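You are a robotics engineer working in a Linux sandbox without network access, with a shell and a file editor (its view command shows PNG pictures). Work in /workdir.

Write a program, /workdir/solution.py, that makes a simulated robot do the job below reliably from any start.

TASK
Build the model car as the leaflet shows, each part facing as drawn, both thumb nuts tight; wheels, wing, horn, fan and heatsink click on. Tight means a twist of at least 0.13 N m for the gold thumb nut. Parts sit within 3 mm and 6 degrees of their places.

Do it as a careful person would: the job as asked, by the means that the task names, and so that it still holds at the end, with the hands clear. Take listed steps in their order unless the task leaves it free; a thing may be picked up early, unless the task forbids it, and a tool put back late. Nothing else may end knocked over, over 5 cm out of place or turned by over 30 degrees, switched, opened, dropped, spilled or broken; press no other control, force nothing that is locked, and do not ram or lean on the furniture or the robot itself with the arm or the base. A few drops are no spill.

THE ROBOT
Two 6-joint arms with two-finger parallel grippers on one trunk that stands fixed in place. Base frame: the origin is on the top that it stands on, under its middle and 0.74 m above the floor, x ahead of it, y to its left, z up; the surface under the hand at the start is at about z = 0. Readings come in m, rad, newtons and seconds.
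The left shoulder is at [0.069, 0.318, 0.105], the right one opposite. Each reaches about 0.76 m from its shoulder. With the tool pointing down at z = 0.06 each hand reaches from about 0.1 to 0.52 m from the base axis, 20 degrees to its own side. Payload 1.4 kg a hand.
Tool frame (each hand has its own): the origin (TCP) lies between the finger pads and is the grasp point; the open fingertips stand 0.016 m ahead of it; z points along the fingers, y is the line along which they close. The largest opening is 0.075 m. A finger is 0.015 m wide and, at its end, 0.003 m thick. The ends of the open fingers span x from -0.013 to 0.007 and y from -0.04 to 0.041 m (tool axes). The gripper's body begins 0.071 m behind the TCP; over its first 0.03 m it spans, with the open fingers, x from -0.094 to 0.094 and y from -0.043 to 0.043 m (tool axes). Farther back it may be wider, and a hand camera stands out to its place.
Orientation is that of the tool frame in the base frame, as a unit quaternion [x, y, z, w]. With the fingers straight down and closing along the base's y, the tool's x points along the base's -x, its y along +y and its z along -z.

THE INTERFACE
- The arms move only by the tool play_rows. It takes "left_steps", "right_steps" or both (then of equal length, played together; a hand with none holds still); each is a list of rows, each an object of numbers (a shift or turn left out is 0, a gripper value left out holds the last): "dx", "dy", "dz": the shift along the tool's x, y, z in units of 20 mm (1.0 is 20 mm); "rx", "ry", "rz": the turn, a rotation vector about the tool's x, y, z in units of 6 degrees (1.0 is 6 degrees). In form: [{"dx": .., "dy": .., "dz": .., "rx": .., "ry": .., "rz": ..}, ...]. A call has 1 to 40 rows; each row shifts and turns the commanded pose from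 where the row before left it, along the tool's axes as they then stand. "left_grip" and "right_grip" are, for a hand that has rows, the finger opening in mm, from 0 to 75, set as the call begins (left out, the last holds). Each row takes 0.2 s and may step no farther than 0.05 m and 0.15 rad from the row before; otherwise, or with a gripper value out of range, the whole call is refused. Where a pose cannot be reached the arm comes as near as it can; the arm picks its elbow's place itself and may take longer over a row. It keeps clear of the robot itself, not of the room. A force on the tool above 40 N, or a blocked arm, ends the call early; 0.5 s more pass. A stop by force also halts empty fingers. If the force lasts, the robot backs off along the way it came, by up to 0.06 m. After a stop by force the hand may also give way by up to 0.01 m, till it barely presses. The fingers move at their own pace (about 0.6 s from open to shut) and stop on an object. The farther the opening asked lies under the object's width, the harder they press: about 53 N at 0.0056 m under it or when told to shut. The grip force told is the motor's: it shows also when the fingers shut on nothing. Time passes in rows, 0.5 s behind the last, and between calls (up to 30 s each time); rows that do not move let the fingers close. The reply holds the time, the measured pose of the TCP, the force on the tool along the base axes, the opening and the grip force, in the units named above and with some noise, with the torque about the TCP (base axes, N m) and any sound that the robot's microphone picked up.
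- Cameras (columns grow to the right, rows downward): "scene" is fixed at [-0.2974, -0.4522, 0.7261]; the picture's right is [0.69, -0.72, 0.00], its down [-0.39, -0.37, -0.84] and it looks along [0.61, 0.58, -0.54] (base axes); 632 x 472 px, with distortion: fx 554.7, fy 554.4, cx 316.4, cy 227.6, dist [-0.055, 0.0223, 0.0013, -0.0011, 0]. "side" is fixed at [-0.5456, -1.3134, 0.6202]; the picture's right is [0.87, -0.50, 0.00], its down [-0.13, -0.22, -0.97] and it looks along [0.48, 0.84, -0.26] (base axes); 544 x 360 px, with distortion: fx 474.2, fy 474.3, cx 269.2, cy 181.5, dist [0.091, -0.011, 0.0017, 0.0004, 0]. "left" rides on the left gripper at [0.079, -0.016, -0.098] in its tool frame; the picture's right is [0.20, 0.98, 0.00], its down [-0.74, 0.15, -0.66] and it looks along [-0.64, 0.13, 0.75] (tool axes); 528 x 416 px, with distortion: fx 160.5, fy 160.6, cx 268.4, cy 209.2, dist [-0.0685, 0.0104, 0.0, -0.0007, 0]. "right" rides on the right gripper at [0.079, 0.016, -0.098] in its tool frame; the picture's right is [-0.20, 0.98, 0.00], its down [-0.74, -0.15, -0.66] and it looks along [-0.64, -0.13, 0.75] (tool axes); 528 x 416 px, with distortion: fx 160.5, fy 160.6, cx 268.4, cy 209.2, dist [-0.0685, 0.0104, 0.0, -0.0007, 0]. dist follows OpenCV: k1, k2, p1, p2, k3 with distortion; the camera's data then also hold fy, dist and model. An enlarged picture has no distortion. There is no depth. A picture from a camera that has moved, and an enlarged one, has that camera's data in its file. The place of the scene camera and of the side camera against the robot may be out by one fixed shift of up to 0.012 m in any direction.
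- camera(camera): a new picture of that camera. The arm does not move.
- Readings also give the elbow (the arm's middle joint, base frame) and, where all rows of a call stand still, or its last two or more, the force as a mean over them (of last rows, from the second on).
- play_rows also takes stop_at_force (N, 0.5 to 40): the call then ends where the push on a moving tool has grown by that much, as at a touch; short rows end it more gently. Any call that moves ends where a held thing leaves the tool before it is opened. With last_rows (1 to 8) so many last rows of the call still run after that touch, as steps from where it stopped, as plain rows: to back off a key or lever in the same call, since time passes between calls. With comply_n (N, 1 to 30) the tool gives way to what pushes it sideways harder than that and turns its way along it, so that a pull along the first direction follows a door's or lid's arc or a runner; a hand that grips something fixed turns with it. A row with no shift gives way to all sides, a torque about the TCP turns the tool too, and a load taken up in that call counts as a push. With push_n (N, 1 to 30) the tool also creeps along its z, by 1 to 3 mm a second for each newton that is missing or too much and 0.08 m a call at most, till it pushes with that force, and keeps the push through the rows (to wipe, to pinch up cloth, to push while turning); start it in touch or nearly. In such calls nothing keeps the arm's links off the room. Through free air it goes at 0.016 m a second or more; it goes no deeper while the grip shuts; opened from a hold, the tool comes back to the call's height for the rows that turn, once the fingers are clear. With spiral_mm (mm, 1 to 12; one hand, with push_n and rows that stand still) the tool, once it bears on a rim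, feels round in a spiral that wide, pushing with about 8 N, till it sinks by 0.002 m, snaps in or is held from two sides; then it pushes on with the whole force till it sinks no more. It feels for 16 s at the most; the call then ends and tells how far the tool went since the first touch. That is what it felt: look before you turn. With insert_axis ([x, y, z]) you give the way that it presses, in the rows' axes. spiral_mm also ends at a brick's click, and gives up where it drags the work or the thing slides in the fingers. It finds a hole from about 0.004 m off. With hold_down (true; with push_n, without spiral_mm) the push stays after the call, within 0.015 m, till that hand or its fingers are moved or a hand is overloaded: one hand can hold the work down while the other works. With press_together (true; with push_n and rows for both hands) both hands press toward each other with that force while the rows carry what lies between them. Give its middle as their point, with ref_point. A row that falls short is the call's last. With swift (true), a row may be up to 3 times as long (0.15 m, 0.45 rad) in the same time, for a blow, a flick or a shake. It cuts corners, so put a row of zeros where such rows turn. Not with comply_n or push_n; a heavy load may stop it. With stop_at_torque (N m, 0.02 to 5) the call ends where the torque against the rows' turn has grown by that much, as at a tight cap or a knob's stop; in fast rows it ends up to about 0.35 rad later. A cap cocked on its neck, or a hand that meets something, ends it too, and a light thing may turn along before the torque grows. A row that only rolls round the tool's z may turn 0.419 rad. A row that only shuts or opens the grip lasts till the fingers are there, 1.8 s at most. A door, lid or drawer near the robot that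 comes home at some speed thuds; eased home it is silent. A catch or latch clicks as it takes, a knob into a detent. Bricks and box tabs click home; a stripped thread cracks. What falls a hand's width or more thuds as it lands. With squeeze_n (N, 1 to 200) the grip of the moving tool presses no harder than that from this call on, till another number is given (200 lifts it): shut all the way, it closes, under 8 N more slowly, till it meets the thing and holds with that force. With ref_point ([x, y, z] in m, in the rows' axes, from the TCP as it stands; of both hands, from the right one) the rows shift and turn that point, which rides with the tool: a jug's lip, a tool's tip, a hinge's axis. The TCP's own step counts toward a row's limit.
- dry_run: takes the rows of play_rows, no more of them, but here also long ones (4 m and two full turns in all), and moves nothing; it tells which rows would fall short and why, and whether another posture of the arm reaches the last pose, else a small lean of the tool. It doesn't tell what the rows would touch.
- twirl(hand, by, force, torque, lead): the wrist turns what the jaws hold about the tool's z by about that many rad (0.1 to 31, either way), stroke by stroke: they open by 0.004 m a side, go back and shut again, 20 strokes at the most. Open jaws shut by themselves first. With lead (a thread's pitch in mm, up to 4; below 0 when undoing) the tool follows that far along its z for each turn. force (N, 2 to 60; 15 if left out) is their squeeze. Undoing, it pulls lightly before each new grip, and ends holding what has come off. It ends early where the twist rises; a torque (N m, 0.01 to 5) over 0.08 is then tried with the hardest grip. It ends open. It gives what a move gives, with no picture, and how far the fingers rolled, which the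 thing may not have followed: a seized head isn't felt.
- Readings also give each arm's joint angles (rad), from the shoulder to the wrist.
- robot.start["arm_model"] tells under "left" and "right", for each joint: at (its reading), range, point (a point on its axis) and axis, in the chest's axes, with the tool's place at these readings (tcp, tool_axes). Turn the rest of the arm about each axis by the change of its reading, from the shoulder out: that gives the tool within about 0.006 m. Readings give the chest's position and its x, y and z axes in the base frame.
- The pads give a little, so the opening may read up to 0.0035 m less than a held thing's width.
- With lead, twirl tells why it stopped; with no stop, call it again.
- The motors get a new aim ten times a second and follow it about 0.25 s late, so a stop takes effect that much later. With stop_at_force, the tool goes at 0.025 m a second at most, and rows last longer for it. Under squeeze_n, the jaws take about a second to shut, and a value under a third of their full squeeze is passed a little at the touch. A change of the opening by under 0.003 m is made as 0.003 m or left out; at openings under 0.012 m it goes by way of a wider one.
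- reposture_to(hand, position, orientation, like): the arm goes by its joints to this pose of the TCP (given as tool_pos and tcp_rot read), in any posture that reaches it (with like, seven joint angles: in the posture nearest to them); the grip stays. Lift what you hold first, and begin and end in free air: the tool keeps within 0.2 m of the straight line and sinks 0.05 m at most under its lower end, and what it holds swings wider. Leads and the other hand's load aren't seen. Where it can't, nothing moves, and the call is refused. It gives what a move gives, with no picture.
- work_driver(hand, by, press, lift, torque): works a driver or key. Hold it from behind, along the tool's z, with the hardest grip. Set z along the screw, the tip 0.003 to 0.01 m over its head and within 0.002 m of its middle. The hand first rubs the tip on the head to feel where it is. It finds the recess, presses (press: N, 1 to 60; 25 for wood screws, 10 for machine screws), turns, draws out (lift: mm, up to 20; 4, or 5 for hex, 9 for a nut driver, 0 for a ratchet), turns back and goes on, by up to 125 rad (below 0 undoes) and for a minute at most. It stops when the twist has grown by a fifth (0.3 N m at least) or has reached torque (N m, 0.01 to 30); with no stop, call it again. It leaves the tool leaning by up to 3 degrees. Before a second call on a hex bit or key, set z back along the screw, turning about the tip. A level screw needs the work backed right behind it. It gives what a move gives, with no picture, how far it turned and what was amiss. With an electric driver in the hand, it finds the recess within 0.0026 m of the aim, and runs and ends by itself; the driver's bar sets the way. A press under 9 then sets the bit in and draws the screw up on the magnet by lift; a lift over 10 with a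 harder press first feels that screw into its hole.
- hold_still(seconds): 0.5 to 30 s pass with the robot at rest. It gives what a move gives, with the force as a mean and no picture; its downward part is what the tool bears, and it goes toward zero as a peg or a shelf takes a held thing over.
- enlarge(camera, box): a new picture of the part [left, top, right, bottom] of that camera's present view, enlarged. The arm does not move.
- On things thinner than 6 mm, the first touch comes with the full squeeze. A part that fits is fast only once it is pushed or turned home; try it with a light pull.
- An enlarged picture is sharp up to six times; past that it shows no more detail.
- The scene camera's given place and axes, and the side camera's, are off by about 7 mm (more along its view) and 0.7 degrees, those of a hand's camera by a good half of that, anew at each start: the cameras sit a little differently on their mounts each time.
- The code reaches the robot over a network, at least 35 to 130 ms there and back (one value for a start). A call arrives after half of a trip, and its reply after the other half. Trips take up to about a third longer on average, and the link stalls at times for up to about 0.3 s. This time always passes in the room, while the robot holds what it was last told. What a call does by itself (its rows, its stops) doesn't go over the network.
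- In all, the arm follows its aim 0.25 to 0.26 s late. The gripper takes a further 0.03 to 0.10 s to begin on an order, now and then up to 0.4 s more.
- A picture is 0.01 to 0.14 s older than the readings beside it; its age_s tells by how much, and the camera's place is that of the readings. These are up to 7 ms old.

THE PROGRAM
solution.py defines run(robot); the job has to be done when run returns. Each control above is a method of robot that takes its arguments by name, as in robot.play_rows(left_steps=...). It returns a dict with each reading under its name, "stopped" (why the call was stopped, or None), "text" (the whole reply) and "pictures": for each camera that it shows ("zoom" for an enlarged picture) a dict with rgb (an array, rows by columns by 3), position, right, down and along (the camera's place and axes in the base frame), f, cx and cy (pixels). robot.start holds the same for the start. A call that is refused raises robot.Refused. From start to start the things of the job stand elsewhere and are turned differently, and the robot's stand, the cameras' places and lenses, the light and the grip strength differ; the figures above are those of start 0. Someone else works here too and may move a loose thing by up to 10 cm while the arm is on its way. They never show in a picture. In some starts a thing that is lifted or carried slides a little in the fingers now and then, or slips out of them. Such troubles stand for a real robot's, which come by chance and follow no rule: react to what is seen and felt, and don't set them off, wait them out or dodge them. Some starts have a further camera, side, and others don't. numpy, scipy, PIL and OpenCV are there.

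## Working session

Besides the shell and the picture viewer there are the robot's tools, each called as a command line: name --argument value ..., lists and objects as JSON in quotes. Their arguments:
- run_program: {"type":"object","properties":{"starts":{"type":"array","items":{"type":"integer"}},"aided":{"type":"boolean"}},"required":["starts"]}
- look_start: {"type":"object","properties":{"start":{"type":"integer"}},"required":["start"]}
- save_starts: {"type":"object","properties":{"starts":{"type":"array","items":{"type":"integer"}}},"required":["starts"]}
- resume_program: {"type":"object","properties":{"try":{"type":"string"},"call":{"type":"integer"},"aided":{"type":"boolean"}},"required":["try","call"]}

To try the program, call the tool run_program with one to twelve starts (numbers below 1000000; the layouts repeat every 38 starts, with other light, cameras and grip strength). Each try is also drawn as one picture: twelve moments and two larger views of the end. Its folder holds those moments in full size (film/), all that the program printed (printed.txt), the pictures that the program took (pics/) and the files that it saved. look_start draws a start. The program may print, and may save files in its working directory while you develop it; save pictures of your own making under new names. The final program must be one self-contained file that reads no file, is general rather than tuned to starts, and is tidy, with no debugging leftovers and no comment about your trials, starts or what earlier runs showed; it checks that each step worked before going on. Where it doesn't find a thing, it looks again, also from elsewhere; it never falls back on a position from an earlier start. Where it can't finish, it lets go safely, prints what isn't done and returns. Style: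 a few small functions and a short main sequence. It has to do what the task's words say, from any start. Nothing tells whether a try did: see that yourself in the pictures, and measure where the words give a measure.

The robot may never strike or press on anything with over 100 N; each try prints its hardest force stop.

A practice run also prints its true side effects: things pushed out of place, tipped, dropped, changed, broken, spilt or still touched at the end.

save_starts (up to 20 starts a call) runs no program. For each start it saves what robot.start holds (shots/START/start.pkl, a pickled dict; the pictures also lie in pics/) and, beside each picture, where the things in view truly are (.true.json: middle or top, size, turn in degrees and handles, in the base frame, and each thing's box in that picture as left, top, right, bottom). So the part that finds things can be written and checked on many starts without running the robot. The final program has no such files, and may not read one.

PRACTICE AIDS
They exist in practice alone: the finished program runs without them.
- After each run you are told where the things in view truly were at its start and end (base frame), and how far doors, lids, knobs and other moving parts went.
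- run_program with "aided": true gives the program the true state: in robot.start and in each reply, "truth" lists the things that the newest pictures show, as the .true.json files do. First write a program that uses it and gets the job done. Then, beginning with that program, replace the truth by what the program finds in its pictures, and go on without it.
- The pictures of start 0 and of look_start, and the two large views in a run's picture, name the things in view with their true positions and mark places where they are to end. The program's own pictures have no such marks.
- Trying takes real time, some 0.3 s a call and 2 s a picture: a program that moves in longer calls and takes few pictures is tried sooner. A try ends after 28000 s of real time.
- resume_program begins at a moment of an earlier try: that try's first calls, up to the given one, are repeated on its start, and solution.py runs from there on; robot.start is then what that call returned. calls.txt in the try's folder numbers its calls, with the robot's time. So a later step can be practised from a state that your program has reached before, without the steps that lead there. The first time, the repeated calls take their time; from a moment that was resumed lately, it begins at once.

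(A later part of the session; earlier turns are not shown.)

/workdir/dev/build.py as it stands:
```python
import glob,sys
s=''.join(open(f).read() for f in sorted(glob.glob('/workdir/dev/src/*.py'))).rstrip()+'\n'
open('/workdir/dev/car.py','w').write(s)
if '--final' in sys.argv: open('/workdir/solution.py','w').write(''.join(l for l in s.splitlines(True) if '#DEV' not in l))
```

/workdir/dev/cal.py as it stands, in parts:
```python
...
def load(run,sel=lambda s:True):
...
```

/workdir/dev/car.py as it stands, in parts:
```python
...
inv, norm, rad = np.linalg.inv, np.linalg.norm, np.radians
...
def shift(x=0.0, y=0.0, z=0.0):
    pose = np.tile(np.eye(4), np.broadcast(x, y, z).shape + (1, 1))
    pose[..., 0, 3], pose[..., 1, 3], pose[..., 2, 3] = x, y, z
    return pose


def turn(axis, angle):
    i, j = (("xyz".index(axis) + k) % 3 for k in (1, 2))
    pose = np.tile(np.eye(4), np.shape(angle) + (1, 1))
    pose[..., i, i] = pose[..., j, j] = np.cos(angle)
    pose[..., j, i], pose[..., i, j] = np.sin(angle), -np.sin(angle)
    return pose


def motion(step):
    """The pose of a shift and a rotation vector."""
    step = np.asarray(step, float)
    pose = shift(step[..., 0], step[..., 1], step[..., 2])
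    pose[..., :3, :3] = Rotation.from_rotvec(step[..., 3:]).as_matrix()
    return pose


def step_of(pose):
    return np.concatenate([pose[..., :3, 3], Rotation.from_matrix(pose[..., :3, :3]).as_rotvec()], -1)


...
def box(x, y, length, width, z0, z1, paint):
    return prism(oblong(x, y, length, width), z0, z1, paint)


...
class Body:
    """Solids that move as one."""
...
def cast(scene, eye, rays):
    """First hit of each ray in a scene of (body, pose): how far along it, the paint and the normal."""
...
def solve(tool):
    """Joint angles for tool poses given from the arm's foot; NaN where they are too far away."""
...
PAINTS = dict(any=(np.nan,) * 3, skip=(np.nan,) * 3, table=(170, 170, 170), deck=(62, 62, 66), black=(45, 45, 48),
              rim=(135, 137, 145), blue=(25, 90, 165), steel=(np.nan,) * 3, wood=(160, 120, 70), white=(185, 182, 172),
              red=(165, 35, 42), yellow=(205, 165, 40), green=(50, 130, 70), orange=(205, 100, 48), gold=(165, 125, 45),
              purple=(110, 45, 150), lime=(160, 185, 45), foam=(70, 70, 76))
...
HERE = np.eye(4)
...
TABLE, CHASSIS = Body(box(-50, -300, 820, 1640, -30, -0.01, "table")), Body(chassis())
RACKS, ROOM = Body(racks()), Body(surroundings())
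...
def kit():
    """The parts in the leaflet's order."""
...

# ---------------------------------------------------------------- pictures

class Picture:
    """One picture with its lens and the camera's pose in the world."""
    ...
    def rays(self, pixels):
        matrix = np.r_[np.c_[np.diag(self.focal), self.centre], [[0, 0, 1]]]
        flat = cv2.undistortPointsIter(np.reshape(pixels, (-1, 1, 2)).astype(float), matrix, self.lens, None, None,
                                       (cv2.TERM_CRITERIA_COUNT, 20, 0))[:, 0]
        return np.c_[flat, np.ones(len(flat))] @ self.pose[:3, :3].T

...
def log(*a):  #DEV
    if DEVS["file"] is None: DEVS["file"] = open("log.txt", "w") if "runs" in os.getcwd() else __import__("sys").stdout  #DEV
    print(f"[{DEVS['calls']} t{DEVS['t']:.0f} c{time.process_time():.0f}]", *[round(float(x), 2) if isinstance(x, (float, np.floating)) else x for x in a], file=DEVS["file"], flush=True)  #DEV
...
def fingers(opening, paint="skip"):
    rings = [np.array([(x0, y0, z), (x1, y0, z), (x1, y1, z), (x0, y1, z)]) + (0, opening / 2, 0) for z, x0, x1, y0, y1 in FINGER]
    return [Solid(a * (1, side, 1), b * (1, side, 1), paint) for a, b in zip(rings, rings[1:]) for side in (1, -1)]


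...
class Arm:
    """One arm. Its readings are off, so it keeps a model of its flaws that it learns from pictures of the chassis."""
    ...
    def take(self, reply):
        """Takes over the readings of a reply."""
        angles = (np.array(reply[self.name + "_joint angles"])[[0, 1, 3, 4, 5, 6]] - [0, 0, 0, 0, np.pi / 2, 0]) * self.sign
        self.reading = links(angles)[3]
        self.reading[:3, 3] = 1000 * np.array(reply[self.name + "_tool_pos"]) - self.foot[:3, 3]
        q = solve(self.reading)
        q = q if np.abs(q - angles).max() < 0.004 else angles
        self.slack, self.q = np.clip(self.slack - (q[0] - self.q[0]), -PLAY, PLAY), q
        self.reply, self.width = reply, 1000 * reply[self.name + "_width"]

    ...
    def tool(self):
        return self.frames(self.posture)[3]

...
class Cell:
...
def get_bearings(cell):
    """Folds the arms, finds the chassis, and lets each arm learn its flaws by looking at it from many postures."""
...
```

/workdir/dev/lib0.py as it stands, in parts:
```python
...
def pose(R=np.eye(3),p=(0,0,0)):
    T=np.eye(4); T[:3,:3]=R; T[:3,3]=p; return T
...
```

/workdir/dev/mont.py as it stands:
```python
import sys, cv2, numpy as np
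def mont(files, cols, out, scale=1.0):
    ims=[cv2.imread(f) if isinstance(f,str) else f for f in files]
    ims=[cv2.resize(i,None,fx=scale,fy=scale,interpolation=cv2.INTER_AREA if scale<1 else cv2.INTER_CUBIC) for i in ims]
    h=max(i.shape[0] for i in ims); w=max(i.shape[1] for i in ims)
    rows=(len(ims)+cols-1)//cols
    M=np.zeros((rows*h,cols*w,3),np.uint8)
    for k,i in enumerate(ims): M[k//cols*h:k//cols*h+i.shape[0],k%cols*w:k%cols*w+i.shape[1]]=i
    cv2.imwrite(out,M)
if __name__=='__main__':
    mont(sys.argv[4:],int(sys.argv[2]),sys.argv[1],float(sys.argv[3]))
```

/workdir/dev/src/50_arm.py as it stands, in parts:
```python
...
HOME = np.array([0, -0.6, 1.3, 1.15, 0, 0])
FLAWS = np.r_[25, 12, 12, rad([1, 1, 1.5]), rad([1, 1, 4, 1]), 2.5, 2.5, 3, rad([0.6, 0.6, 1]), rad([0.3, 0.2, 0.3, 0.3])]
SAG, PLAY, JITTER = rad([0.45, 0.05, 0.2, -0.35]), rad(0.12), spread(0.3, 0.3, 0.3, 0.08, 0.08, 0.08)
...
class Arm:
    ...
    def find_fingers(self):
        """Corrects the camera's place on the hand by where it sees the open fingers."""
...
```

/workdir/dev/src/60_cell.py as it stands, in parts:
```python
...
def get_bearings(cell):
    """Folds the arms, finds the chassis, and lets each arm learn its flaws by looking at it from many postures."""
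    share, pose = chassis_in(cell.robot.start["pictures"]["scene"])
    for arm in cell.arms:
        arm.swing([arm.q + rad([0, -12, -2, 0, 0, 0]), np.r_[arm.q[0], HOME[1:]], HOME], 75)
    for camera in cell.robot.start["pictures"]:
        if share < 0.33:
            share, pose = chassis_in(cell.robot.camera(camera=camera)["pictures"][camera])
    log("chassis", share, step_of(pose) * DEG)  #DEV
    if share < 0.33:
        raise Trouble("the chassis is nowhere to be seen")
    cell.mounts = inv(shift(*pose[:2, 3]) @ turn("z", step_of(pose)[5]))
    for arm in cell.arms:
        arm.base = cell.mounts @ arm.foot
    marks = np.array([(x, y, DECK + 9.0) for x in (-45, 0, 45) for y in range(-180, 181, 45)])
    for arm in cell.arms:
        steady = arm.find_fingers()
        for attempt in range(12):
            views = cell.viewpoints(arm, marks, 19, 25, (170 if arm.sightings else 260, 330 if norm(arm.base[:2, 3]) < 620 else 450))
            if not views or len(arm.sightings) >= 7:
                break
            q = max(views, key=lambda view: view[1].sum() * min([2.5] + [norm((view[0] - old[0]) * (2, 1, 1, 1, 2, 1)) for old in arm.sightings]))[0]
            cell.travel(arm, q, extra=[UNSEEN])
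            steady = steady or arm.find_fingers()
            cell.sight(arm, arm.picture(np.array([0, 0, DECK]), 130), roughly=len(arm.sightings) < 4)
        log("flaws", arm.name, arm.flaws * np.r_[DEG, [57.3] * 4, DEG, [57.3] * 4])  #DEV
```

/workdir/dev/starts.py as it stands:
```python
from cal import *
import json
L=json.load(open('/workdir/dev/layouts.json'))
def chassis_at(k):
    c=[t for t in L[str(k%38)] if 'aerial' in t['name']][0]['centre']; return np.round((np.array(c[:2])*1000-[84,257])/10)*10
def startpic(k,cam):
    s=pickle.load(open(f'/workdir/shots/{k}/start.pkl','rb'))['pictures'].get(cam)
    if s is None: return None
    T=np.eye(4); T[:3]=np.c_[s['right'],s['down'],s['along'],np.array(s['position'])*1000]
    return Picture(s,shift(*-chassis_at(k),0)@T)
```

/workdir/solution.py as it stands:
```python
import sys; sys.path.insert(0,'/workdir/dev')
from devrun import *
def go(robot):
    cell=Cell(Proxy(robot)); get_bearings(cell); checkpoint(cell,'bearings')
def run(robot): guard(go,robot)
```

run_program --starts '[0,3,10,26]'

```text
start 0: the program ran to its end; ended at 11 s after 3 calls; force stops 0; side effects: none; picture: runs/012_start0/film.png
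truly, at the start (base frame, m): car motor middle [0.17, 0.039, 0.022], turned -103.0 degrees; steering servo middle [0.493, 0.254, 0.017], turned -130.0 degrees; yellow receiver middle [0.176, 0.287, 0.009], turned 139.0 degrees; green speed controller middle [0.3, 0.454, 0.012], turned -92.0 degrees; hardcase battery middle [0.259, 0.048, 0.012], turned -89.0 degrees; battery strap middle [0.245, 0.23, 0.012], turned -90.0 degrees; front bumper middle [0.075, 0.486, 0.008], turned 56.0 degrees; body post middle [0.475, 0.59, 0.04], turned -90.0 degrees; body post middle [0.475, 0.54, 0.04], turned -90.0 degrees; aerial tube middle [0.474, 0.487, 0.061], turned -90.0 degrees; motor heatsink middle [0.477, -0.203, 0.009], turned -142.0 degrees; steering horn middle [0.474, 0.4, 0.006], turned 89.0 degrees; cooling fan middle [0.543, 0.563, 0.006], turned 17.0 degrees; gold thumb nut middle [0.123, 0.357, 0.007], turned -25.0 degrees; gold thumb nut middle [0.409, 0.444, 0.007], turned -63.0 degrees; rear wing middle [0.339, -0.066, 0.011], turned 3.0 degrees
truly, at the end (base frame, m): car motor middle [0.17, 0.039, 0.022], turned -103.0 degrees; steering servo middle [0.493, 0.254, 0.017], turned -130.0 degrees; yellow receiver middle [0.176, 0.287, 0.009], turned 139.0 degrees; green speed controller middle [0.3, 0.454, 0.012], turned -92.0 degrees; hardcase battery middle [0.259, 0.048, 0.012], turned -89.0 degrees; battery strap middle [0.245, 0.23, 0.012], turned -90.0 degrees; front bumper middle [0.075, 0.486, 0.008], turned 56.0 degrees; body post middle [0.475, 0.59, 0.04], turned -90.0 degrees; body post middle [0.475, 0.54, 0.04], turned -90.0 degrees; aerial tube middle [0.474, 0.487, 0.061], turned -90.0 degrees; motor heatsink middle [0.477, -0.203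, 0.009], turned -142.0 degrees; steering horn middle [0.474, 0.4, 0.006], turned 89.0 degrees; cooling fan middle [0.543, 0.563, 0.006], turned 17.0 degrees; gold thumb nut middle [0.123, 0.357, 0.007], turned -25.0 degrees; gold thumb nut middle [0.409, 0.444, 0.007], turned -63.0 degrees; rear wing middle [0.339, -0.066, 0.011], turned 3.0 degrees

start 3: the program ran to its end; ended at 9 s after 3 calls; force stops 0; side effects: none; picture: runs/012_start3/film.png
truly, at the start (base frame, m): car motor middle [0.164, -0.159, 0.022], turned 29.0 degrees; steering servo middle [0.299, -0.022, 0.017], turned 84.0 degrees; yellow receiver middle [0.443, 0.379, 0.009], turned 71.0 degrees; green speed controller middle [0.081, 0.133, 0.012], turned 83.0 degrees; hardcase battery middle [0.23, -0.308, 0.012], turned -1.0 degrees; battery strap middle [0.245, -0.07, 0.012], turned -90.0 degrees; front bumper middle [0.332, 0.314, 0.008], turned 12.0 degrees; body post middle [0.475, 0.29, 0.04], turned -90.0 degrees; body post middle [0.475, 0.24, 0.04], turned -90.0 degrees; aerial tube middle [0.474, 0.187, 0.061], turned -90.0 degrees; motor heatsink middle [0.466, -0.259, 0.009], turned -58.0 degrees; steering horn middle [0.548, 0.321, 0.006], turned 118.0 degrees; cooling fan middle [0.521, 0.373, 0.006], turned 112.0 degrees; gold thumb nut middle [0.274, 0.122, 0.007], turned 160.0 degrees; gold thumb nut middle [0.323, 0.124, 0.007], turned -104.0 degrees; rear wing middle [0.232, -0.425, 0.011], turned -63.0 degrees
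truly, at the end (base frame, m): car motor middle [0.164, -0.159, 0.022], turned 29.0 degrees; steering servo middle [0.299, -0.022, 0.017], turned 84.0 degrees; yellow receiver middle [0.443, 0.379, 0.009], turned 71.0 degrees; green speed controller middle [0.081, 0.133, 0.012], turned 83.0 degrees; hardcase battery middle [0.23, -0.308, 0.012], turned -1.0 degrees; battery strap middle [0.245, -0.07, 0.012], turned -90.0 degrees; front bumper middle [0.332, 0.314, 0.008], turned 12.0 degrees; body post middle [0.475, 0.29, 0.04], turned -90.0 degrees; body post middle [0.475, 0.24, 0.04], turned -90.0 degrees; aerial tube middle [0.474, 0.187, 0.061], turned -90.0 degrees; motor heatsink middle [0.466, -0.259, 0.009], turned -58.0 degrees; steering horn middle [0.548, 0.321, 0.006], turned 118.0 degrees; cooling fan middle [0.521, 0.373, 0.006], turned 112.0 degrees; gold thumb nut middle [0.323, 0.124, 0.007], turned -104.0 degrees; rear wing middle [0.232, -0.425, 0.011], turned -63.0 degrees; car wheel middle [0.44, -0.361, 0.034], turned -90.0 degrees

start 10: the program ran to its end; ended at 9 s after 3 calls; force stops 0; side effects: none; picture: runs/012_start10/film.png
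truly, at the start (base frame, m): car motor middle [0.14, 0.04, 0.022], turned 103.0 degrees; steering servo middle [0.255, 0.61, 0.017], turned 108.0 degrees; yellow receiver middle [0.583, 0.83, 0.009], turned 66.0 degrees; green speed controller middle [0.436, 0.877, 0.012], turned 24.0 degrees; hardcase battery middle [0.287, 0.275, 0.012], turned -31.0 degrees; battery strap middle [0.245, 0.43, 0.012], turned -90.0 degrees; body post middle [0.475, 0.79, 0.04], turned -90.0 degrees; body post middle [0.475, 0.74, 0.04], turned -90.0 degrees; aerial tube middle [0.474, 0.687, 0.061], turned -90.0 degrees; motor heatsink middle [0.181, 0.239, 0.009], turned 168.0 degrees; steering horn middle [0.151, 0.57, 0.006], turned -151.0 degrees; cooling fan middle [0.372, 0.794, 0.006], turned 140.0 degrees; gold thumb nut middle [0.539, 0.729, 0.007], turned -25.0 degrees; gold thumb nut middle [0.189, 0.382, 0.007], turned -109.0 degrees; rear wing middle [0.267, 0.081, 0.011], turned 138.0 degrees; car wheel middle [0.44, 0.139, 0.034], turned -90.0 degrees
truly, at the end (base frame, m): car motor middle [0.14, 0.04, 0.022], turned 103.0 degrees; steering servo middle [0.255, 0.61, 0.017], turned 108.0 degrees; yellow receiver middle [0.583, 0.83, 0.009], turned 66.0 degrees; green speed controller middle [0.436, 0.877, 0.012], turned 24.0 degrees; hardcase battery middle [0.287, 0.275, 0.012], turned -31.0 degrees; battery strap middle [0.245, 0.43, 0.012], turned -90.0 degrees; body post middle [0.475, 0.79, 0.04], turned -90.0 degrees; body post middle [0.475, 0.74, 0.04], turned -90.0 degrees; aerial tube middle [0.474, 0.687, 0.061], turned -90.0 degrees; motor heatsink middle [0.181, 0.239, 0.009], turned 168.0 degrees; cooling fan middle [0.372, 0.794, 0.006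], turned 140.0 degrees; gold thumb nut middle [0.539, 0.729, 0.007], turned -25.0 degrees; gold thumb nut middle [0.189, 0.382, 0.007], turned -109.0 degrees; rear wing middle [0.267, 0.081, 0.011], turned 138.0 degrees; car wheel middle [0.44, 0.139, 0.034], turned -90.0 degrees; car wheel middle [0.52, 0.139, 0.034], turned -90.0 degrees

start 26: the program ran to its end; ended at 9 s after 3 calls; force stops 0; side effects: none; picture: runs/012_start26/film.png
truly, at the start (base frame, m): car motor middle [0.156, -0.056, 0.022], turned -163.0 degrees; steering servo middle [0.037, 0.586, 0.017], turned -77.0 degrees; yellow receiver middle [0.11, 0.458, 0.009], turned 92.0 degrees; green speed controller middle [0.384, 0.771, 0.012], turned -94.0 degrees; hardcase battery middle [0.169, 0.159, 0.012], turned -89.0 degrees; battery strap middle [0.145, 0.33, 0.012], turned -90.0 degrees; front bumper middle [0.205, 0.529, 0.008], turned -132.0 degrees; body post middle [0.375, 0.69, 0.04], turned -90.0 degrees; body post middle [0.375, 0.64, 0.04], turned -90.0 degrees; aerial tube middle [0.374, 0.587, 0.061], turned -90.0 degrees; motor heatsink middle [0.238, -0.115, 0.009], turned -71.0 degrees; cooling fan middle [0.304, 0.565, 0.006], turned -142.0 degrees; gold thumb nut middle [-0.011, 0.455, 0.007], turned 24.0 degrees; gold thumb nut middle [0.383, 0.406, 0.007], turned -110.0 degrees; rear wing middle [0.256, 0.047, 0.011], turned -17.0 degrees; car wheel middle [0.34, 0.039, 0.034], turned -90.0 degrees
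truly, at the end (base frame, m): car motor middle [0.156, -0.056, 0.022], turned -163.0 degrees; steering servo middle [0.037, 0.586, 0.017], turned -77.0 degrees; green speed controller middle [0.384, 0.771, 0.012], turned -94.0 degrees; hardcase battery middle [0.169, 0.159, 0.012], turned -89.0 degrees; battery strap middle [0.145, 0.33, 0.012], turned -90.0 degrees; front bumper middle [0.205, 0.529, 0.008], turned -132.0 degrees; body post middle [0.375, 0.69, 0.04], turned -90.0 degrees; body post middle [0.375, 0.64, 0.04], turned -90.0 degrees; aerial tube middle [0.374, 0.587, 0.061], turned -90.0 degrees; motor heatsink middle [0.238, -0.115, 0.009], turned -71.0 degrees; cooling fan middle [0.304, 0.565, 0.006], turned -142.0 degrees; gold thumb nut middle [-0.011, 0.455, 0.007], turned 24.0 degrees; gold thumb nut middle [0.383, 0.406, 0.007], turned -110.0 degrees; rear wing middle [0.256, 0.047, 0.011], turned -17.0 degrees; car wheel middle [0.34, 0.039, 0.034], turned -90.0 degrees; car wheel middle [0.42, 0.039, 0.034], turned -90.0 degrees
```

```bash
cd /workdir; cat runs/012_start0/log.txt; tail -n 5 runs/012_start3/log.txt
```

```text
[2 t10 c1] chassis 0.67 [370.64 229.5   -9.69  -0.43   0.38  -0.32]
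[3 t10 c2] fingers left 0.53 [ 0.65  0.5  -3.15  0.4   0.03  0.28]
[3 t10 c2] CRASH Traceback (most recent call last):
  File "/workdir/dev/devrun.py", line 28, in guard
    try: return f(*a)
                ~^^^^
  File "solution.py", line 4, in go
    cell=Cell(Proxy(robot)); get_bearings(cell); checkpoint(cell,'bearings')
                             ~~~~~~~~~~~~^^^^^^
  File "/workdir/dev/car.py", line 898, in get_bearings
    cell.travel(arm, q, extra=[UNSEEN])
    ~~~~~~~~~~~^^^^^^^^^^^^^^^^^^^^^^^^
  File "/workdir/dev/car.py", line 818, in travel
    arm.swing(self.route(arm, goal, width, extra), opening)
              ~~~~~~~~~~^^^^^^^^^^^^^^^^^^^^^^^^^
  File "/workdir/dev/car.py", line 808, in route
    if all(checked[key] if key in checked else checked.setdefault(key, free(leg)) for key, leg in legs.items()):
       ~~~^^^^^^^^^^^^^^^^^^^^^^^^^^^^^^^^^^^^^^^^^^^^^^^^^^^^^^^^^^^^^^^^^^^^^^^^^^^^^^^^^^^^^^^^^^^^^^^^^^^^^
  File "/workdir/dev/car.py", line 808, in <genexpr>
    if all(checked[key] if key in checked else checked.setdefault(key, free(leg)) for key, leg in legs.items()):
                                                                       ~~~~^^^^^
  File "/workdir/dev/car.py", line 796, in free
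    far, turned = gap(places[:, None], arm.frames(postures)[3])
                  ~~~^^^^^^^^^^^^^^^^^^^^^^^^^^^^^^^^^^^^^^^^^^
  File "/workdir/dev/car.py", line 45, in gap
    step = step_of(inv(a) @ b)
  File "/workdir/dev/car.py", line 40, in step_of
    return np.concatenate([pose[..., :3, 3], Rotation.from_matrix(pose[..., :3, :3]).as_rotvec()], -1)
                                             ~~~~~~~~~~~~~~~~~~~~^^^^^^^^^^^^^^^^^^^
  File "scipy/spatial/transform/_rotation.pyx", line 1128, in scipy.spatial.transform._rotation.Rotation.from_matrix
ValueError: Expected `matrix` to have shape (3, 3) or (N, 3, 3), got (2, 3, 3, 3)

    return np.concatenate([pose[..., :3, 3], Rotation.from_matrix(pose[..., :3, :3]).as_rotvec()], -1)
                                             ~~~~~~~~~~~~~~~~~~~~^^^^^^^^^^^^^^^^^^^
  File "scipy/spatial/transform/_rotation.pyx", line 1128, in scipy.spatial.transform._rotation.Rotation.from_matrix
ValueError: Expected `matrix` to have shape (3, 3) or (N, 3, 3), got (2, 3, 3, 3)
```

```bash
cd /workdir; export OMP_NUM_THREADS=1 OPENBLAS_NUM_THREADS=1; python3 - <<'E'
p='dev/src/10_geometry.py'; s=open(p).read()
s=s.replace('''    return np.concatenate([pose[..., :3, 3], Rotation.from_matrix(pose[..., :3, :3]).as_rotvec()], -1)''','''    turns = Rotation.from_matrix(pose[..., :3, :3].reshape(-1, 3, 3)).as_rotvec()
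    return np.concatenate([pose[..., :3, 3], turns.reshape(pose.shape[:-2] + (3,))], -1)''')
s=s.replace('''    step = step_of(inv(a) @ b)
    return norm(step[..., :3], axis=-1), np.degrees(norm(step[..., 3:], axis=-1))''','''    cosine = ((a[..., :3, :3] * b[..., :3, :3]).sum((-1, -2)) - 1) / 2
    return norm(a[..., :3, 3] - b[..., :3, 3], axis=-1), np.degrees(np.arccos(np.clip(cosine, -1, 1)))''')
open(p,'w').write(s)
E
python3 dev/build.py
cat > dev/mock.py <<'E'
"""Ideal robot without contacts, for shaking out crashes."""
from starts import *
import car
class Mock:
    class Refused(Exception): pass
    def __init__(s,k,render=True):
        s.start=pickle.load(open(f'/workdir/shots/{k}/start.pkl','rb')); s.r=dict(s.start); s.world=shift(*-chassis_at(k),0)
        s.arms={n:Arm(s,n) for n in ('left','right')}; s.parts=truth(k); s.render=render
        for a in s.arms.values(): a.base=s.world@a.foot
    def play_rows(s,**o):
        for n,a in s.arms.items():
            if n+'_steps' in o:
                T=a.reading
                for r in o[n+'_steps']:
                    v=np.array([r[k] for k in ('dx','dy','dz','rx','ry','rz')])*np.repeat([20,rad(6)],3); assert norm(v[:3])<50 and norm(v[3:])<.15+(.27 if norm(v[:5])<1e-6 else 0),v
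                    T=T@motion(v)
                a.reading=T; a.q=solve(T); a.width=o.get(n+'_grip',a.width); q=a.q*a.sign+[0,0,0,0,np.pi/2,0]
                s.r=dict(s.r); s.r[n+'_joint angles']=np.insert(q,2,0); s.r[n+'_tool_pos']=(a.foot@T)[:3,3]/1000; s.r[n+'_width']=a.width/1000; s.r['time_s']+=.8+.2*len(o[n+'_steps']); s.r['text']=''
        return s.r
    def shot(s,n,d):
        a=s.arms[n]; p=Picture(d,a.tool@a.mount); h,w=d['rgb'].shape[:2]; uv=np.mgrid[:h:2,:w:2][::-1].reshape(2,-1).T+.5
        sc=[(TABLE,HERE),(CHASSIS,HERE),(RACKS,HERE),(Body(fingers(a.width,'black')),a.tool)]+[(q.body,q.pose) for q in s.parts if q.pose is not None]
        _,pa,no=cast(sc,p.pose[:3,3],p.rays(uv)); names,i=np.unique(pa,return_inverse=True)
        c=np.nan_to_num(np.array([PAINTS[x] for x in names],float),nan=110)[i]*(.7+.3*no[:,2:]+.1*no[:,:1])
        return dict(d,rgb=cv2.resize(c.reshape(h//2,w//2,3).astype(np.uint8),(w,h)))
    def camera(s,camera): return dict(pictures={camera:s.shot(camera,s.start['pictures'][camera]) if camera in s.arms else s.start['pictures'][camera]})
    def enlarge(s,camera,box):
        d=s.start['pictures'][camera]; z=528/(box[2]-box[0]); e=dict(rgb=d['rgb'],f=d['f']*z,cx=(d['cx']-box[0])*z,cy=(d['cy']-box[1])*z)
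        return dict(pictures=dict(zoom=s.shot(camera,e)))
def truth(k):
    parts=kit(); c=chassis_at(k); T=list(L[str(k%38)])
    for p in parts:
        if p.slot is not None: p.pose=p.slot; continue
        t=[t for t in T if t['name'].endswith(p.name)]
        if t:
            t=t[0]; T.remove(t); m=p.body.middle; p.pose=shift(*(np.array(t['centre'][:2])*1000-c),0)@turn('z',rad(t.get('turn',t.get('yaw',0))+90))@shift(-m[0],-m[1])
    return parts
E
python3 - <<'E'
import json
L=json.load(open('/workdir/dev/layouts.json')); print(L['0'][0]); print([len(L[str(k)]) for k in range(38)])
E
cat dev/cal.py | head -20
```

```text
{'name': 'car motor', 'centre': [0.17, 0.039, 0.022], 'size': [0.036, 0.068, 0.044], 'yaw': -103.0, 'tilt': 0, 'foot_top_z': [0.0, 0.044]}
[16, 16, 16, 16, 16, 16, 16, 16, 16, 16, 16, 16, 16, 16, 16, 16, 16, 16, 16, 16, 16, 16, 16, 16, 16, 16, 16, 16, 16, 16, 16, 16, 16, 16, 16, 16, 16, 16]
from shapefit import *
import lib0
from sfm import camT
CAL={0:([18.18,1.73,-5.5,.39,-.72,-.07],[.55,.26,4.56,.25],[.64,-.05,-.69,.03,.02,.01]),4:([-19.22,2.49,1.97,.28,-.45,.26],[.21,.38,-4.53,.59],[-4.92,-.27,3.57,-.01,1,-1.43]),
     11:([11.16,-1.33,-4.03,-.19,-.84,.66],[.54,.33,2.79,.46],[-.79,-.58,1.13,-.26,.08,-1.21]),25:([-12.79,3.52,1.8,.33,.41,.21],[-.32,.11,-2.82,.97],[-7.33,-.93,.54,.19,1.26,-.73])}
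U=np.array([1,1,1,57.3,57.3,57.3])
def mm(T): T=T.copy(); T[:3,3]*=1000; return T
def load(run,sel=lambda s:True):
    st=int(run.split('start')[1]); b,o,c=CAL[st]; out=[]
    for s in pickle.load(open(f'/workdir/runs/{run}/shots.pkl','rb'))['shots']:
        if s['cam'] not in ('left','right') or not sel(s): continue
        h=s['cam']; q=lib0.joints(s['reading'],h)
        if h=='left':
            M=inv(shift(60,300,104.9)@links(q)[3])@mm(camT(s))
            T=shift(-330,70,104.9)@motion(b/U)@links(q+rad([0,*o,0]))[3]@M@motion(c/U)
        else: T=shift(-390,-230,0)@mm(camT(s))
        p=Picture(s,T); p.tag=s['tag']; p.q=q; p.raw=s; out.append(p)
    return out
def plane(pics,O,u,v,ur,vr,s,mode='med'):
    import ortho
```

```bash
cd /workdir; export OMP_NUM_THREADS=1 OPENBLAS_NUM_THREADS=1; mkdir -p /tmp/m; cd /tmp/m; time python3 - <<'E'
import sys; sys.path.insert(0,'/workdir/dev')
from mock import *
car.DEVS['save']=False
cell=Cell(Mock(10)); get_bearings(cell)
E
```

```text
[0 t8 c1] chassis 0.5 [345.46 406.14  -2.69  -0.67   0.45  -0.02]
[0 t8 c2] fingers left 0.85 [-0.   -0.01 -0.26 -0.01 -0.1  -0.01]
[0 t11 c2]   sight left 0.7 tcp off [ 31.23 -27.17 -29.18  -0.07  -0.12  -0.18]
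[0 t12 c3]   sight left 0.73 tcp off [ 3.32  1.85  1.04 -0.3   0.1   0.11]
[0 t15 c3]   sight left 0.7 tcp off [ 0.85 -0.45 -0.39  0.04 -0.09 -0.01]
[0 t19 c3]   sight left 0.74 tcp off [-0.75 -0.4  -1.23 -0.03 -0.12  0.12]
[0 t22 c3]   sight left 0.71 tcp off [-0.54 -0.54  0.07  0.1  -0.05  0.14]
[0 t26 c4]   sight left 0.67 tcp off [ 0.74  0.41  0.8  -0.15  0.14 -0.01]
[0 t28 c4]   sight left 0.73 tcp off [-0.92 -1.04  0.29 -0.   -0.1   0.15]
[0 t28 c4] flaws left [-44.62 -23.93  -0.31  -0.05  -0.04   0.12   0.14  -0.05   0.04   0.01   0.1    0.08  -0.71  -0.11  -0.19   0.01  -0.11  -0.03  -0.01  -0.12]
[0 t28 c4] fingers right 0.86 [ 0.01  0.01 -0.27  0.   -0.08 -0.01]
[0 t37 c5]   sight right 0.69 tcp off [  6.85  25.7  -43.48   0.01  -0.06  -0.01]
[0 t42 c5]   sight right 0.72 tcp off [ 2.69  3.42 -1.73  0.11  0.36 -0.05]
[0 t48 c5]   sight right 0.69 tcp off [-0.74 -1.07  0.37  0.11 -0.18  0.  ]
[0 t51 c6]   sight right 0.73 tcp off [ 0.24  1.31  0.23 -0.12  0.04 -0.1 ]
[0 t53 c6]   sight right 0.72 tcp off [ 0.41 -0.3  -0.62 -0.05 -0.03 -0.04]
[0 t57 c6]   sight right 0.7 tcp off [ 1.07 -1.29 -1.31 -0.01  0.    0.  ]
[0 t59 c7]   sight right 0.73 tcp off [ 2.54  0.32  0.93 -0.04  0.27 -0.09]
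[0 t59 c7] flaws right [-44.77 -23.3    0.71   0.19   0.07  -0.07   0.36   0.04  -0.16   0.18   0.11   0.63  -2.02  -0.03  -0.1   -0.1   -0.08  -0.03   0.06  -0.15]
real	0m6.862s
user	0m6.441s
sys	0m0.376s
```

```bash
cd /workdir; export OMP_NUM_THREADS=1 OPENBLAS_NUM_THREADS=1; python3 - <<'E'
p='dev/src/60_cell.py'; s=open(p).read()
s=s.replace('''        steady = arm.find_fingers()
''','''        arm.base, steady = cell.mounts @ arm.foot, False
''')
s=s.replace('''        log("flaws", arm.name''','''        cell.mounts = shift(*arm.flaws[:2]) @ cell.mounts
        log("flaws", arm.name''')
open(p,'w').write(s)
p='dev/src/50_arm.py'; s=open(p).read()
s=s.replace("FLAWS = np.r_[25, 12, 12,","FLAWS = np.r_[25, 20, 12,")
open(p,'w').write(s)
E
python3 dev/build.py
```

```text
(no output)
```

run_program --starts '[0,3,10]'

```text
start 0: the program ran to its end; ended at 67 s after 34 calls; force stops 0; side effects: none; picture: runs/013_start0/film.png
truly, at the start (base frame, m): car motor middle [0.17, 0.039, 0.022], turned -103.0 degrees; steering servo middle [0.493, 0.254, 0.017], turned -130.0 degrees; yellow receiver middle [0.176, 0.287, 0.009], turned 139.0 degrees; green speed controller middle [0.3, 0.454, 0.012], turned -92.0 degrees; hardcase battery middle [0.259, 0.048, 0.012], turned -89.0 degrees; battery strap middle [0.245, 0.23, 0.012], turned -90.0 degrees; front bumper middle [0.075, 0.486, 0.008], turned 56.0 degrees; body post middle [0.475, 0.59, 0.04], turned -90.0 degrees; body post middle [0.475, 0.54, 0.04], turned -90.0 degrees; aerial tube middle [0.474, 0.487, 0.061], turned -90.0 degrees; motor heatsink middle [0.477, -0.203, 0.009], turned -142.0 degrees; steering horn middle [0.474, 0.4, 0.006], turned 89.0 degrees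; cooling fan middle [0.543, 0.563, 0.006], turned 17.0 degrees; gold thumb nut middle [0.123, 0.357, 0.007], turned -25.0 degrees; gold thumb nut middle [0.409, 0.444, 0.007], turned -63.0 degrees; rear wing middle [0.339, -0.066, 0.011], turned 3.0 degrees
truly, at the end (base frame, m): car motor middle [0.17, 0.039, 0.022], turned -103.0 degrees; steering servo middle [0.493, 0.254, 0.017], turned -130.0 degrees; yellow receiver middle [0.176, 0.287, 0.009], turned 139.0 degrees; green speed controller middle [0.3, 0.454, 0.012], turned -92.0 degrees; hardcase battery middle [0.259, 0.048, 0.012], turned -89.0 degrees; battery strap middle [0.245, 0.23, 0.012], turned -90.0 degrees; front bumper middle [0.075, 0.486, 0.008], turned 56.0 degrees; body post middle [0.475, 0.59, 0.04], turned -90.0 degrees; body post middle [0.475, 0.54, 0.04], turned -90.0 degrees; aerial tube middle [0.474, 0.487, 0.061], turned -90.0 degrees; motor heatsink middle [0.477, -0.203, 0.009], turned -142.0 degrees; steering horn middle [0.474, 0.4, 0.006], turned 89.0 degrees; cooling fan middle [0.543, 0.563, 0.006], turned 17.0 degrees; gold thumb nut middle [0.123, 0.357, 0.007], turned -25.0 degrees; gold thumb nut middle [0.409, 0.444, 0.007], turned -63.0 degrees; rear wing middle [0.339, -0.066, 0.011], turned 3.0 degrees

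start 3: the program ran to its end; ended at 63 s after 37 calls; force stops 0; side effects: none; picture: runs/013_start3/film.png
truly, at the start (base frame, m): car motor middle [0.164, -0.159, 0.022], turned 29.0 degrees; steering servo middle [0.299, -0.022, 0.017], turned 84.0 degrees; yellow receiver middle [0.443, 0.379, 0.009], turned 71.0 degrees; green speed controller middle [0.081, 0.133, 0.012], turned 83.0 degrees; hardcase battery middle [0.23, -0.308, 0.012], turned -1.0 degrees; battery strap middle [0.245, -0.07, 0.012], turned -90.0 degrees; front bumper middle [0.332, 0.314, 0.008], turned 12.0 degrees; body post middle [0.475, 0.29, 0.04], turned -90.0 degrees; body post middle [0.475, 0.24, 0.04], turned -90.0 degrees; aerial tube middle [0.474, 0.187, 0.061], turned -90.0 degrees; motor heatsink middle [0.466, -0.259, 0.009], turned -58.0 degrees; steering horn middle [0.548, 0.321, 0.006], turned 118.0 degrees; cooling fan middle [0.521, 0.373, 0.006], turned 112.0 degrees; gold thumb nut middle [0.274, 0.122, 0.007], turned 160.0 degrees; gold thumb nut middle [0.323, 0.124, 0.007], turned -104.0 degrees; rear wing middle [0.232, -0.425, 0.011], turned -63.0 degrees
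truly, at the end (base frame, m): car motor middle [0.164, -0.159, 0.022], turned 29.0 degrees; steering servo middle [0.299, -0.022, 0.017], turned 84.0 degrees; yellow receiver middle [0.443, 0.379, 0.009], turned 71.0 degrees; green speed controller middle [0.081, 0.133, 0.012], turned 83.0 degrees; hardcase battery middle [0.23, -0.308, 0.012], turned -1.0 degrees; battery strap middle [0.245, -0.07, 0.012], turned -90.0 degrees; front bumper middle [0.332, 0.314, 0.008], turned 12.0 degrees; body post middle [0.475, 0.29, 0.04], turned -90.0 degrees; body post middle [0.475, 0.24, 0.04], turned -90.0 degrees; aerial tube middle [0.474, 0.187, 0.061], turned -90.0 degrees; motor heatsink middle [0.466, -0.259, 0.009], turned -58.0 degrees; steering horn middle [0.548, 0.321, 0.006], turned 118.0 degrees; cooling fan middle [0.521, 0.373, 0.006], turned 112.0 degrees; gold thumb nut middle [0.274, 0.122, 0.007], turned 160.0 degrees; gold thumb nut middle [0.323, 0.124, 0.007], turned -104.0 degrees; rear wing middle [0.232, -0.425, 0.011], turned -63.0 degrees

start 10: the program ran to its end; ended at 70 s after 36 calls; force stops 0; side effects: none; picture: runs/013_start10/film.png
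truly, at the start (base frame, m): car motor middle [0.14, 0.04, 0.022], turned 103.0 degrees; steering servo middle [0.255, 0.61, 0.017], turned 108.0 degrees; yellow receiver middle [0.583, 0.83, 0.009], turned 66.0 degrees; green speed controller middle [0.436, 0.877, 0.012], turned 24.0 degrees; hardcase battery middle [0.287, 0.275, 0.012], turned -31.0 degrees; battery strap middle [0.245, 0.43, 0.012], turned -90.0 degrees; body post middle [0.475, 0.79, 0.04], turned -90.0 degrees; body post middle [0.475, 0.74, 0.04], turned -90.0 degrees; aerial tube middle [0.474, 0.687, 0.061], turned -90.0 degrees; motor heatsink middle [0.181, 0.239, 0.009], turned 168.0 degrees; steering horn middle [0.151, 0.57, 0.006], turned -151.0 degrees; cooling fan middle [0.372, 0.794, 0.006], turned 140.0 degrees; gold thumb nut middle [0.539, 0.729, 0.007], turned -25.0 degrees; gold thumb nut middle [0.189, 0.382, 0.007], turned -109.0 degrees; rear wing middle [0.267, 0.081, 0.011], turned 138.0 degrees; car wheel middle [0.44, 0.139, 0.034], turned -90.0 degrees
truly, at the end (base frame, m): car motor middle [0.14, 0.04, 0.022], turned 103.0 degrees; steering servo middle [0.255, 0.61, 0.017], turned 108.0 degrees; yellow receiver middle [0.583, 0.83, 0.009], turned 66.0 degrees; green speed controller middle [0.436, 0.877, 0.012], turned 24.0 degrees; hardcase battery middle [0.287, 0.275, 0.012], turned -31.0 degrees; battery strap middle [0.245, 0.43, 0.012], turned -90.0 degrees; body post middle [0.475, 0.79, 0.04], turned -90.0 degrees; body post middle [0.475, 0.74, 0.04], turned -90.0 degrees; aerial tube middle [0.474, 0.687, 0.061], turned -90.0 degrees; motor heatsink middle [0.181, 0.239, 0.009], turned 168.0 degrees; cooling fan middle [0.372, 0.794, 0.006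], turned 140.0 degrees; gold thumb nut middle [0.539, 0.729, 0.007], turned -25.0 degrees; gold thumb nut middle [0.189, 0.382, 0.007], turned -109.0 degrees; rear wing middle [0.267, 0.081, 0.011], turned 138.0 degrees; car wheel middle [0.44, 0.139, 0.034], turned -90.0 degrees; car wheel middle [0.52, 0.139, 0.034], turned -90.0 degrees
```

```bash
cd /workdir; cat runs/013_start{0,3,10}/log.txt | cut -c1-200; python3 dev/mont.py /tmp/a.png 4 0.75 runs/013_start{0,3}/v*.jpg
```

```text
[2 t11 c1] chassis 0.67 [370.64 229.5   -9.69  -0.43   0.38  -0.32]
[4 t13 c2] fingers left 0.45 [ 0.55  0.24 -2.57 -0.74 -1.01 -0.36]
[5 t13 c2]   sight left 0.65 tcp off [21.2  -0.25  1.45 -0.16  4.94  1.5 ]
[7 t16 c2] fingers left 0.51 [ 0.61  0.39 -3.16  0.16  0.08  0.06]
[8 t16 c2]   sight left 0.49 tcp off [-1.55  3.41  0.76 -0.09 -1.03  0.62]
[10 t21 c3]   sight left 0.57 tcp off [ 0.45 -0.51 -0.61 -0.92  0.14  0.4 ]
[12 t25 c3]   sight left 0.72 tcp off [-0.79  0.27 -0.77  0.03  0.14  0.04]
[14 t27 c3]   sight left 0.76 tcp off [-0.13 -0.04 -0.64 -0.13 -0.18 -0.22]
[16 t29 c4]   sight left 0.65 tcp off [ 0.16 -0.27 -0.24  0.08  0.59 -0.22]
[18 t33 c4]   sight left 0.54 tcp off [-0.35  0.12 -0.06 -0.12 -0.42 -0.48]
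[18 t33 c4] flaws left [ 4.12  1.23 -4.94  0.45 -1.49 -0.29  0.23  0.97  4.83  0.29 -0.61  0.06 -1.67  0.2   0.18 -0.02 -0.02 -0.01  0.1  -0.2 ]
[21 t40 c4] fingers right 0.51 [-1.28  3.56 -4.46  0.54 -0.56  0.3 ]
[22 t40 c4]   sight right 0.71 tcp off [26.48 -5.97 -7.4  -0.27 -1.49 -3.11]
[24 t46 c5]   sight right 0.6 tcp off [-6.01 -2.51  2.2  -0.12  0.05 -0.31]
[26 t51 c5]   sight right 0.62 tcp off [ 3.1   0.85  0.11  0.84 -0.06 -0.48]
[28 t54 c5]   sight right 0.67 tcp off [ 0.54  0.86  1.27 -0.    0.08  0.08]
[30 t57 c6]   sight right 0.67 tcp off [ 0.2  -0.1   0.36  0.07  0.15  0.02]
[32 t62 c6]   sight right 0.66 tcp off [ 0.63 -0.48 -0.04  0.04  0.17  0.07]
[34 t67 c6]   sight right 0.58 tcp off [ 0.31 -0.75 -0.55 -0.   -0.06 -0.07]
[34 t67 c6] flaws right [-30.66   2.32  -1.06  -0.11  -0.85  -0.2    0.23   0.19  -1.     0.09  -0.98  -1.51  -1.75   0.38  -0.32  -2.51  -0.17   0.07   0.24  -0.12]
[2 t9 c1] chassis 0.55 [372.37 -74.49  -6.88  -0.31  -0.04  -0.19]
[4 t13 c2] fingers left 0.55 [-1.64  2.06  4.88 -0.1  -0.13 -0.51]
[5 t13 c2]   sight left 0.63 tcp off [ 12.59 -15.81 -13.82   0.34  -0.25  -1.95]
[7 t16 c2]   sight left 0.73 tcp off [-3.48 -4.34 -2.75 -0.14  0.49 -0.73]
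[9 t21 c3]   sight left 0.67 tcp off [-4.72  2.7  -1.54 -0.3   1.05 -0.22]
[11 t24 c3]   sight left 0.6 tcp off [ 0.55  0.55 -0.36  0.14 -0.14 -0.26]
[13 t26 c3]   sight left 0.59 tcp off [-0.19 -0.71 -0.15  0.15 -0.2   0.08]
[15 t30 c3]   sight left 0.75 tcp off [ 0.36  0.3   0.23  0.01  0.12 -0.06]
[17 t32 c4]   sight left 0.59 tcp off [ 0.49 -1.39  0.66  0.12  0.22 -0.11]
[17 t32 c4] flaws left [-19.19  -1.79  -3.44   0.19  -0.96   0.06   0.22  -0.24  -0.35   0.73  -0.97  -1.88  -2.52   0.11   0.26  -2.37   0.05   0.05   0.35  -0.09]
[20 t38 c4] fingers right 0.63 [ 5.15 -3.76 -3.14 -8.5   2.72 -5.75]
[21 t38 c4]   sight right 0.42 tcp off [16.63 -4.99 -5.41 -6.23  2.65 -6.55]
[23 t41 c5]   sight right 0.59 tcp off [ -0.13 -11.99  -2.08  -6.86   3.73  -8.43]
[25 t43 c5]   sight right 0.64 tcp off [10.09  3.55 -1.57 -2.83 -2.42  0.91]
[27 t47 c5]   sight right 0.31 tcp off [-0.88 -0.29 -1.92 -1.53  2.35  1.12]
[29 t51 c6]   sight right 0.48 tcp off [-9.84 -7.66 -5.34 -1.24  6.6  -0.93]
[31 t54 c6]   sight right 0.69 tcp off [ 1.57 -2.95 -6.19  0.18  0.38  0.67]
[33 t56 c6]   sight right 0.67 tcp off [ 1.72 -2.28 -2.4  -0.65  2.04  0.42]
[35 t59 c6]   sight right 0.56 tcp off [-2.9   1.32 -0.55 -0.95  2.23 -0.11]
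[37 t63 c6]   sight right 0.61 tcp off [-1.05 -0.81  0.01 -0.39 -0.18 -0.22]
[37 t63 c7] flaws right [ 9.79 -4.81 -2.91  0.36 -1.12  0.36  0.67  0.42  1.35 -0.49  0.75 -3.72 -4.56 -7.28  2.5  -7.75 -0.08 -0.16  0.04 -0.12]
[2 t9 c1] chassis 0.5 [345.46 406.14  -2.69  -0.67   0.45  -0.02]
[4 t11 c2] fingers left 0.51 [-4.72 -1.04  4.49 -0.64  0.04 -0.65]
[5 t11 c2]   sight left 0.25 tcp off [ 25.82   3.48 -49.38  -0.21   7.64   0.49]
[7 t14 c2]   sight left 0.61 tcp off [ 40.43 -33.86 -15.71   2.08   1.28   1.72]
[9 t16 c3]   sight left 0.57 tcp off [-0.49 -0.49  0.29 -0.95 -1.68  0.17]
[11 t21 c3]   sight left 0.77 tcp off [-3.25  2.52 -1.51 -0.01 -0.02  0.22]
[13 t26 c3]   sight left 0.59 tcp off [-0.63 -0.36 -0.26  0.12 -0.04  0.03]
[15 t29 c4]   sight left 0.61 tcp off [-2.59  0.25  0.01 -0.19 -0.17  0.05]
[17 t33 c4]   sight left 0.63 tcp off [-0.44 -0.06  0.36 -0.27  0.44  0.1 ]
[19 t37 c4]   sight left 0.53 tcp off [-0.68 -0.19 -0.24 -0.06  0.13 -0.02]
[19 t37 c4] flaws left [-32.88 -25.01  -6.07   0.27  -0.9   -0.02   0.24  -0.4    3.54   0.79  -0.91   2.44  -0.92  -0.46  -0.16   2.24  -0.01   0.09   0.12   0.1 ]
[22 t47 c4] fingers right 0.41 [-1.88 -0.24 -2.86 -0.17 -0.62  0.64]
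[23 t47 c5]   sight right 0.46 tcp off [-18.29 -18.27   3.15   2.72   0.29  -0.25]
[25 t54 c5] fingers right 0.58 [-1.8  -0.2  -1.97 -0.13 -2.14  0.73]
[26 t54 c5]   sight right 0.71 tcp off [ 4.59 -4.01 -5.07 -0.9  -2.77 -0.81]
[28 t58 c6]   sight right 0.6 tcp off [ 3.73  3.79 -1.85  0.66 -1.41 -0.33]
[30 t61 c6]   sight right 0.68 tcp off [ 0.44  2.51  0.35  0.46 -0.03 -0.29]
[32 t64 c6]   sight right 0.69 tcp off [-1.13  2.12 -0.22  0.06 -0.14 -0.  ]
[34 t66 c6]   sight right 0.64 tcp off [-0.44 -1.88 -0.23  0.3  -0.07  0.02]
[36 t69 c7]   sight right 0.64 tcp off [ 0.31  0.07 -0.43 -0.04  0.05 -0.05]
[36 t69 c7] flaws right [-30.13   1.84   0.73   0.01  -0.56  -0.05   0.4   -0.19  -3.7    0.16  -1.78   0.55  -0.61   0.37  -1.88   0.91  -0.08   0.01  -0.1   -0.07]
```

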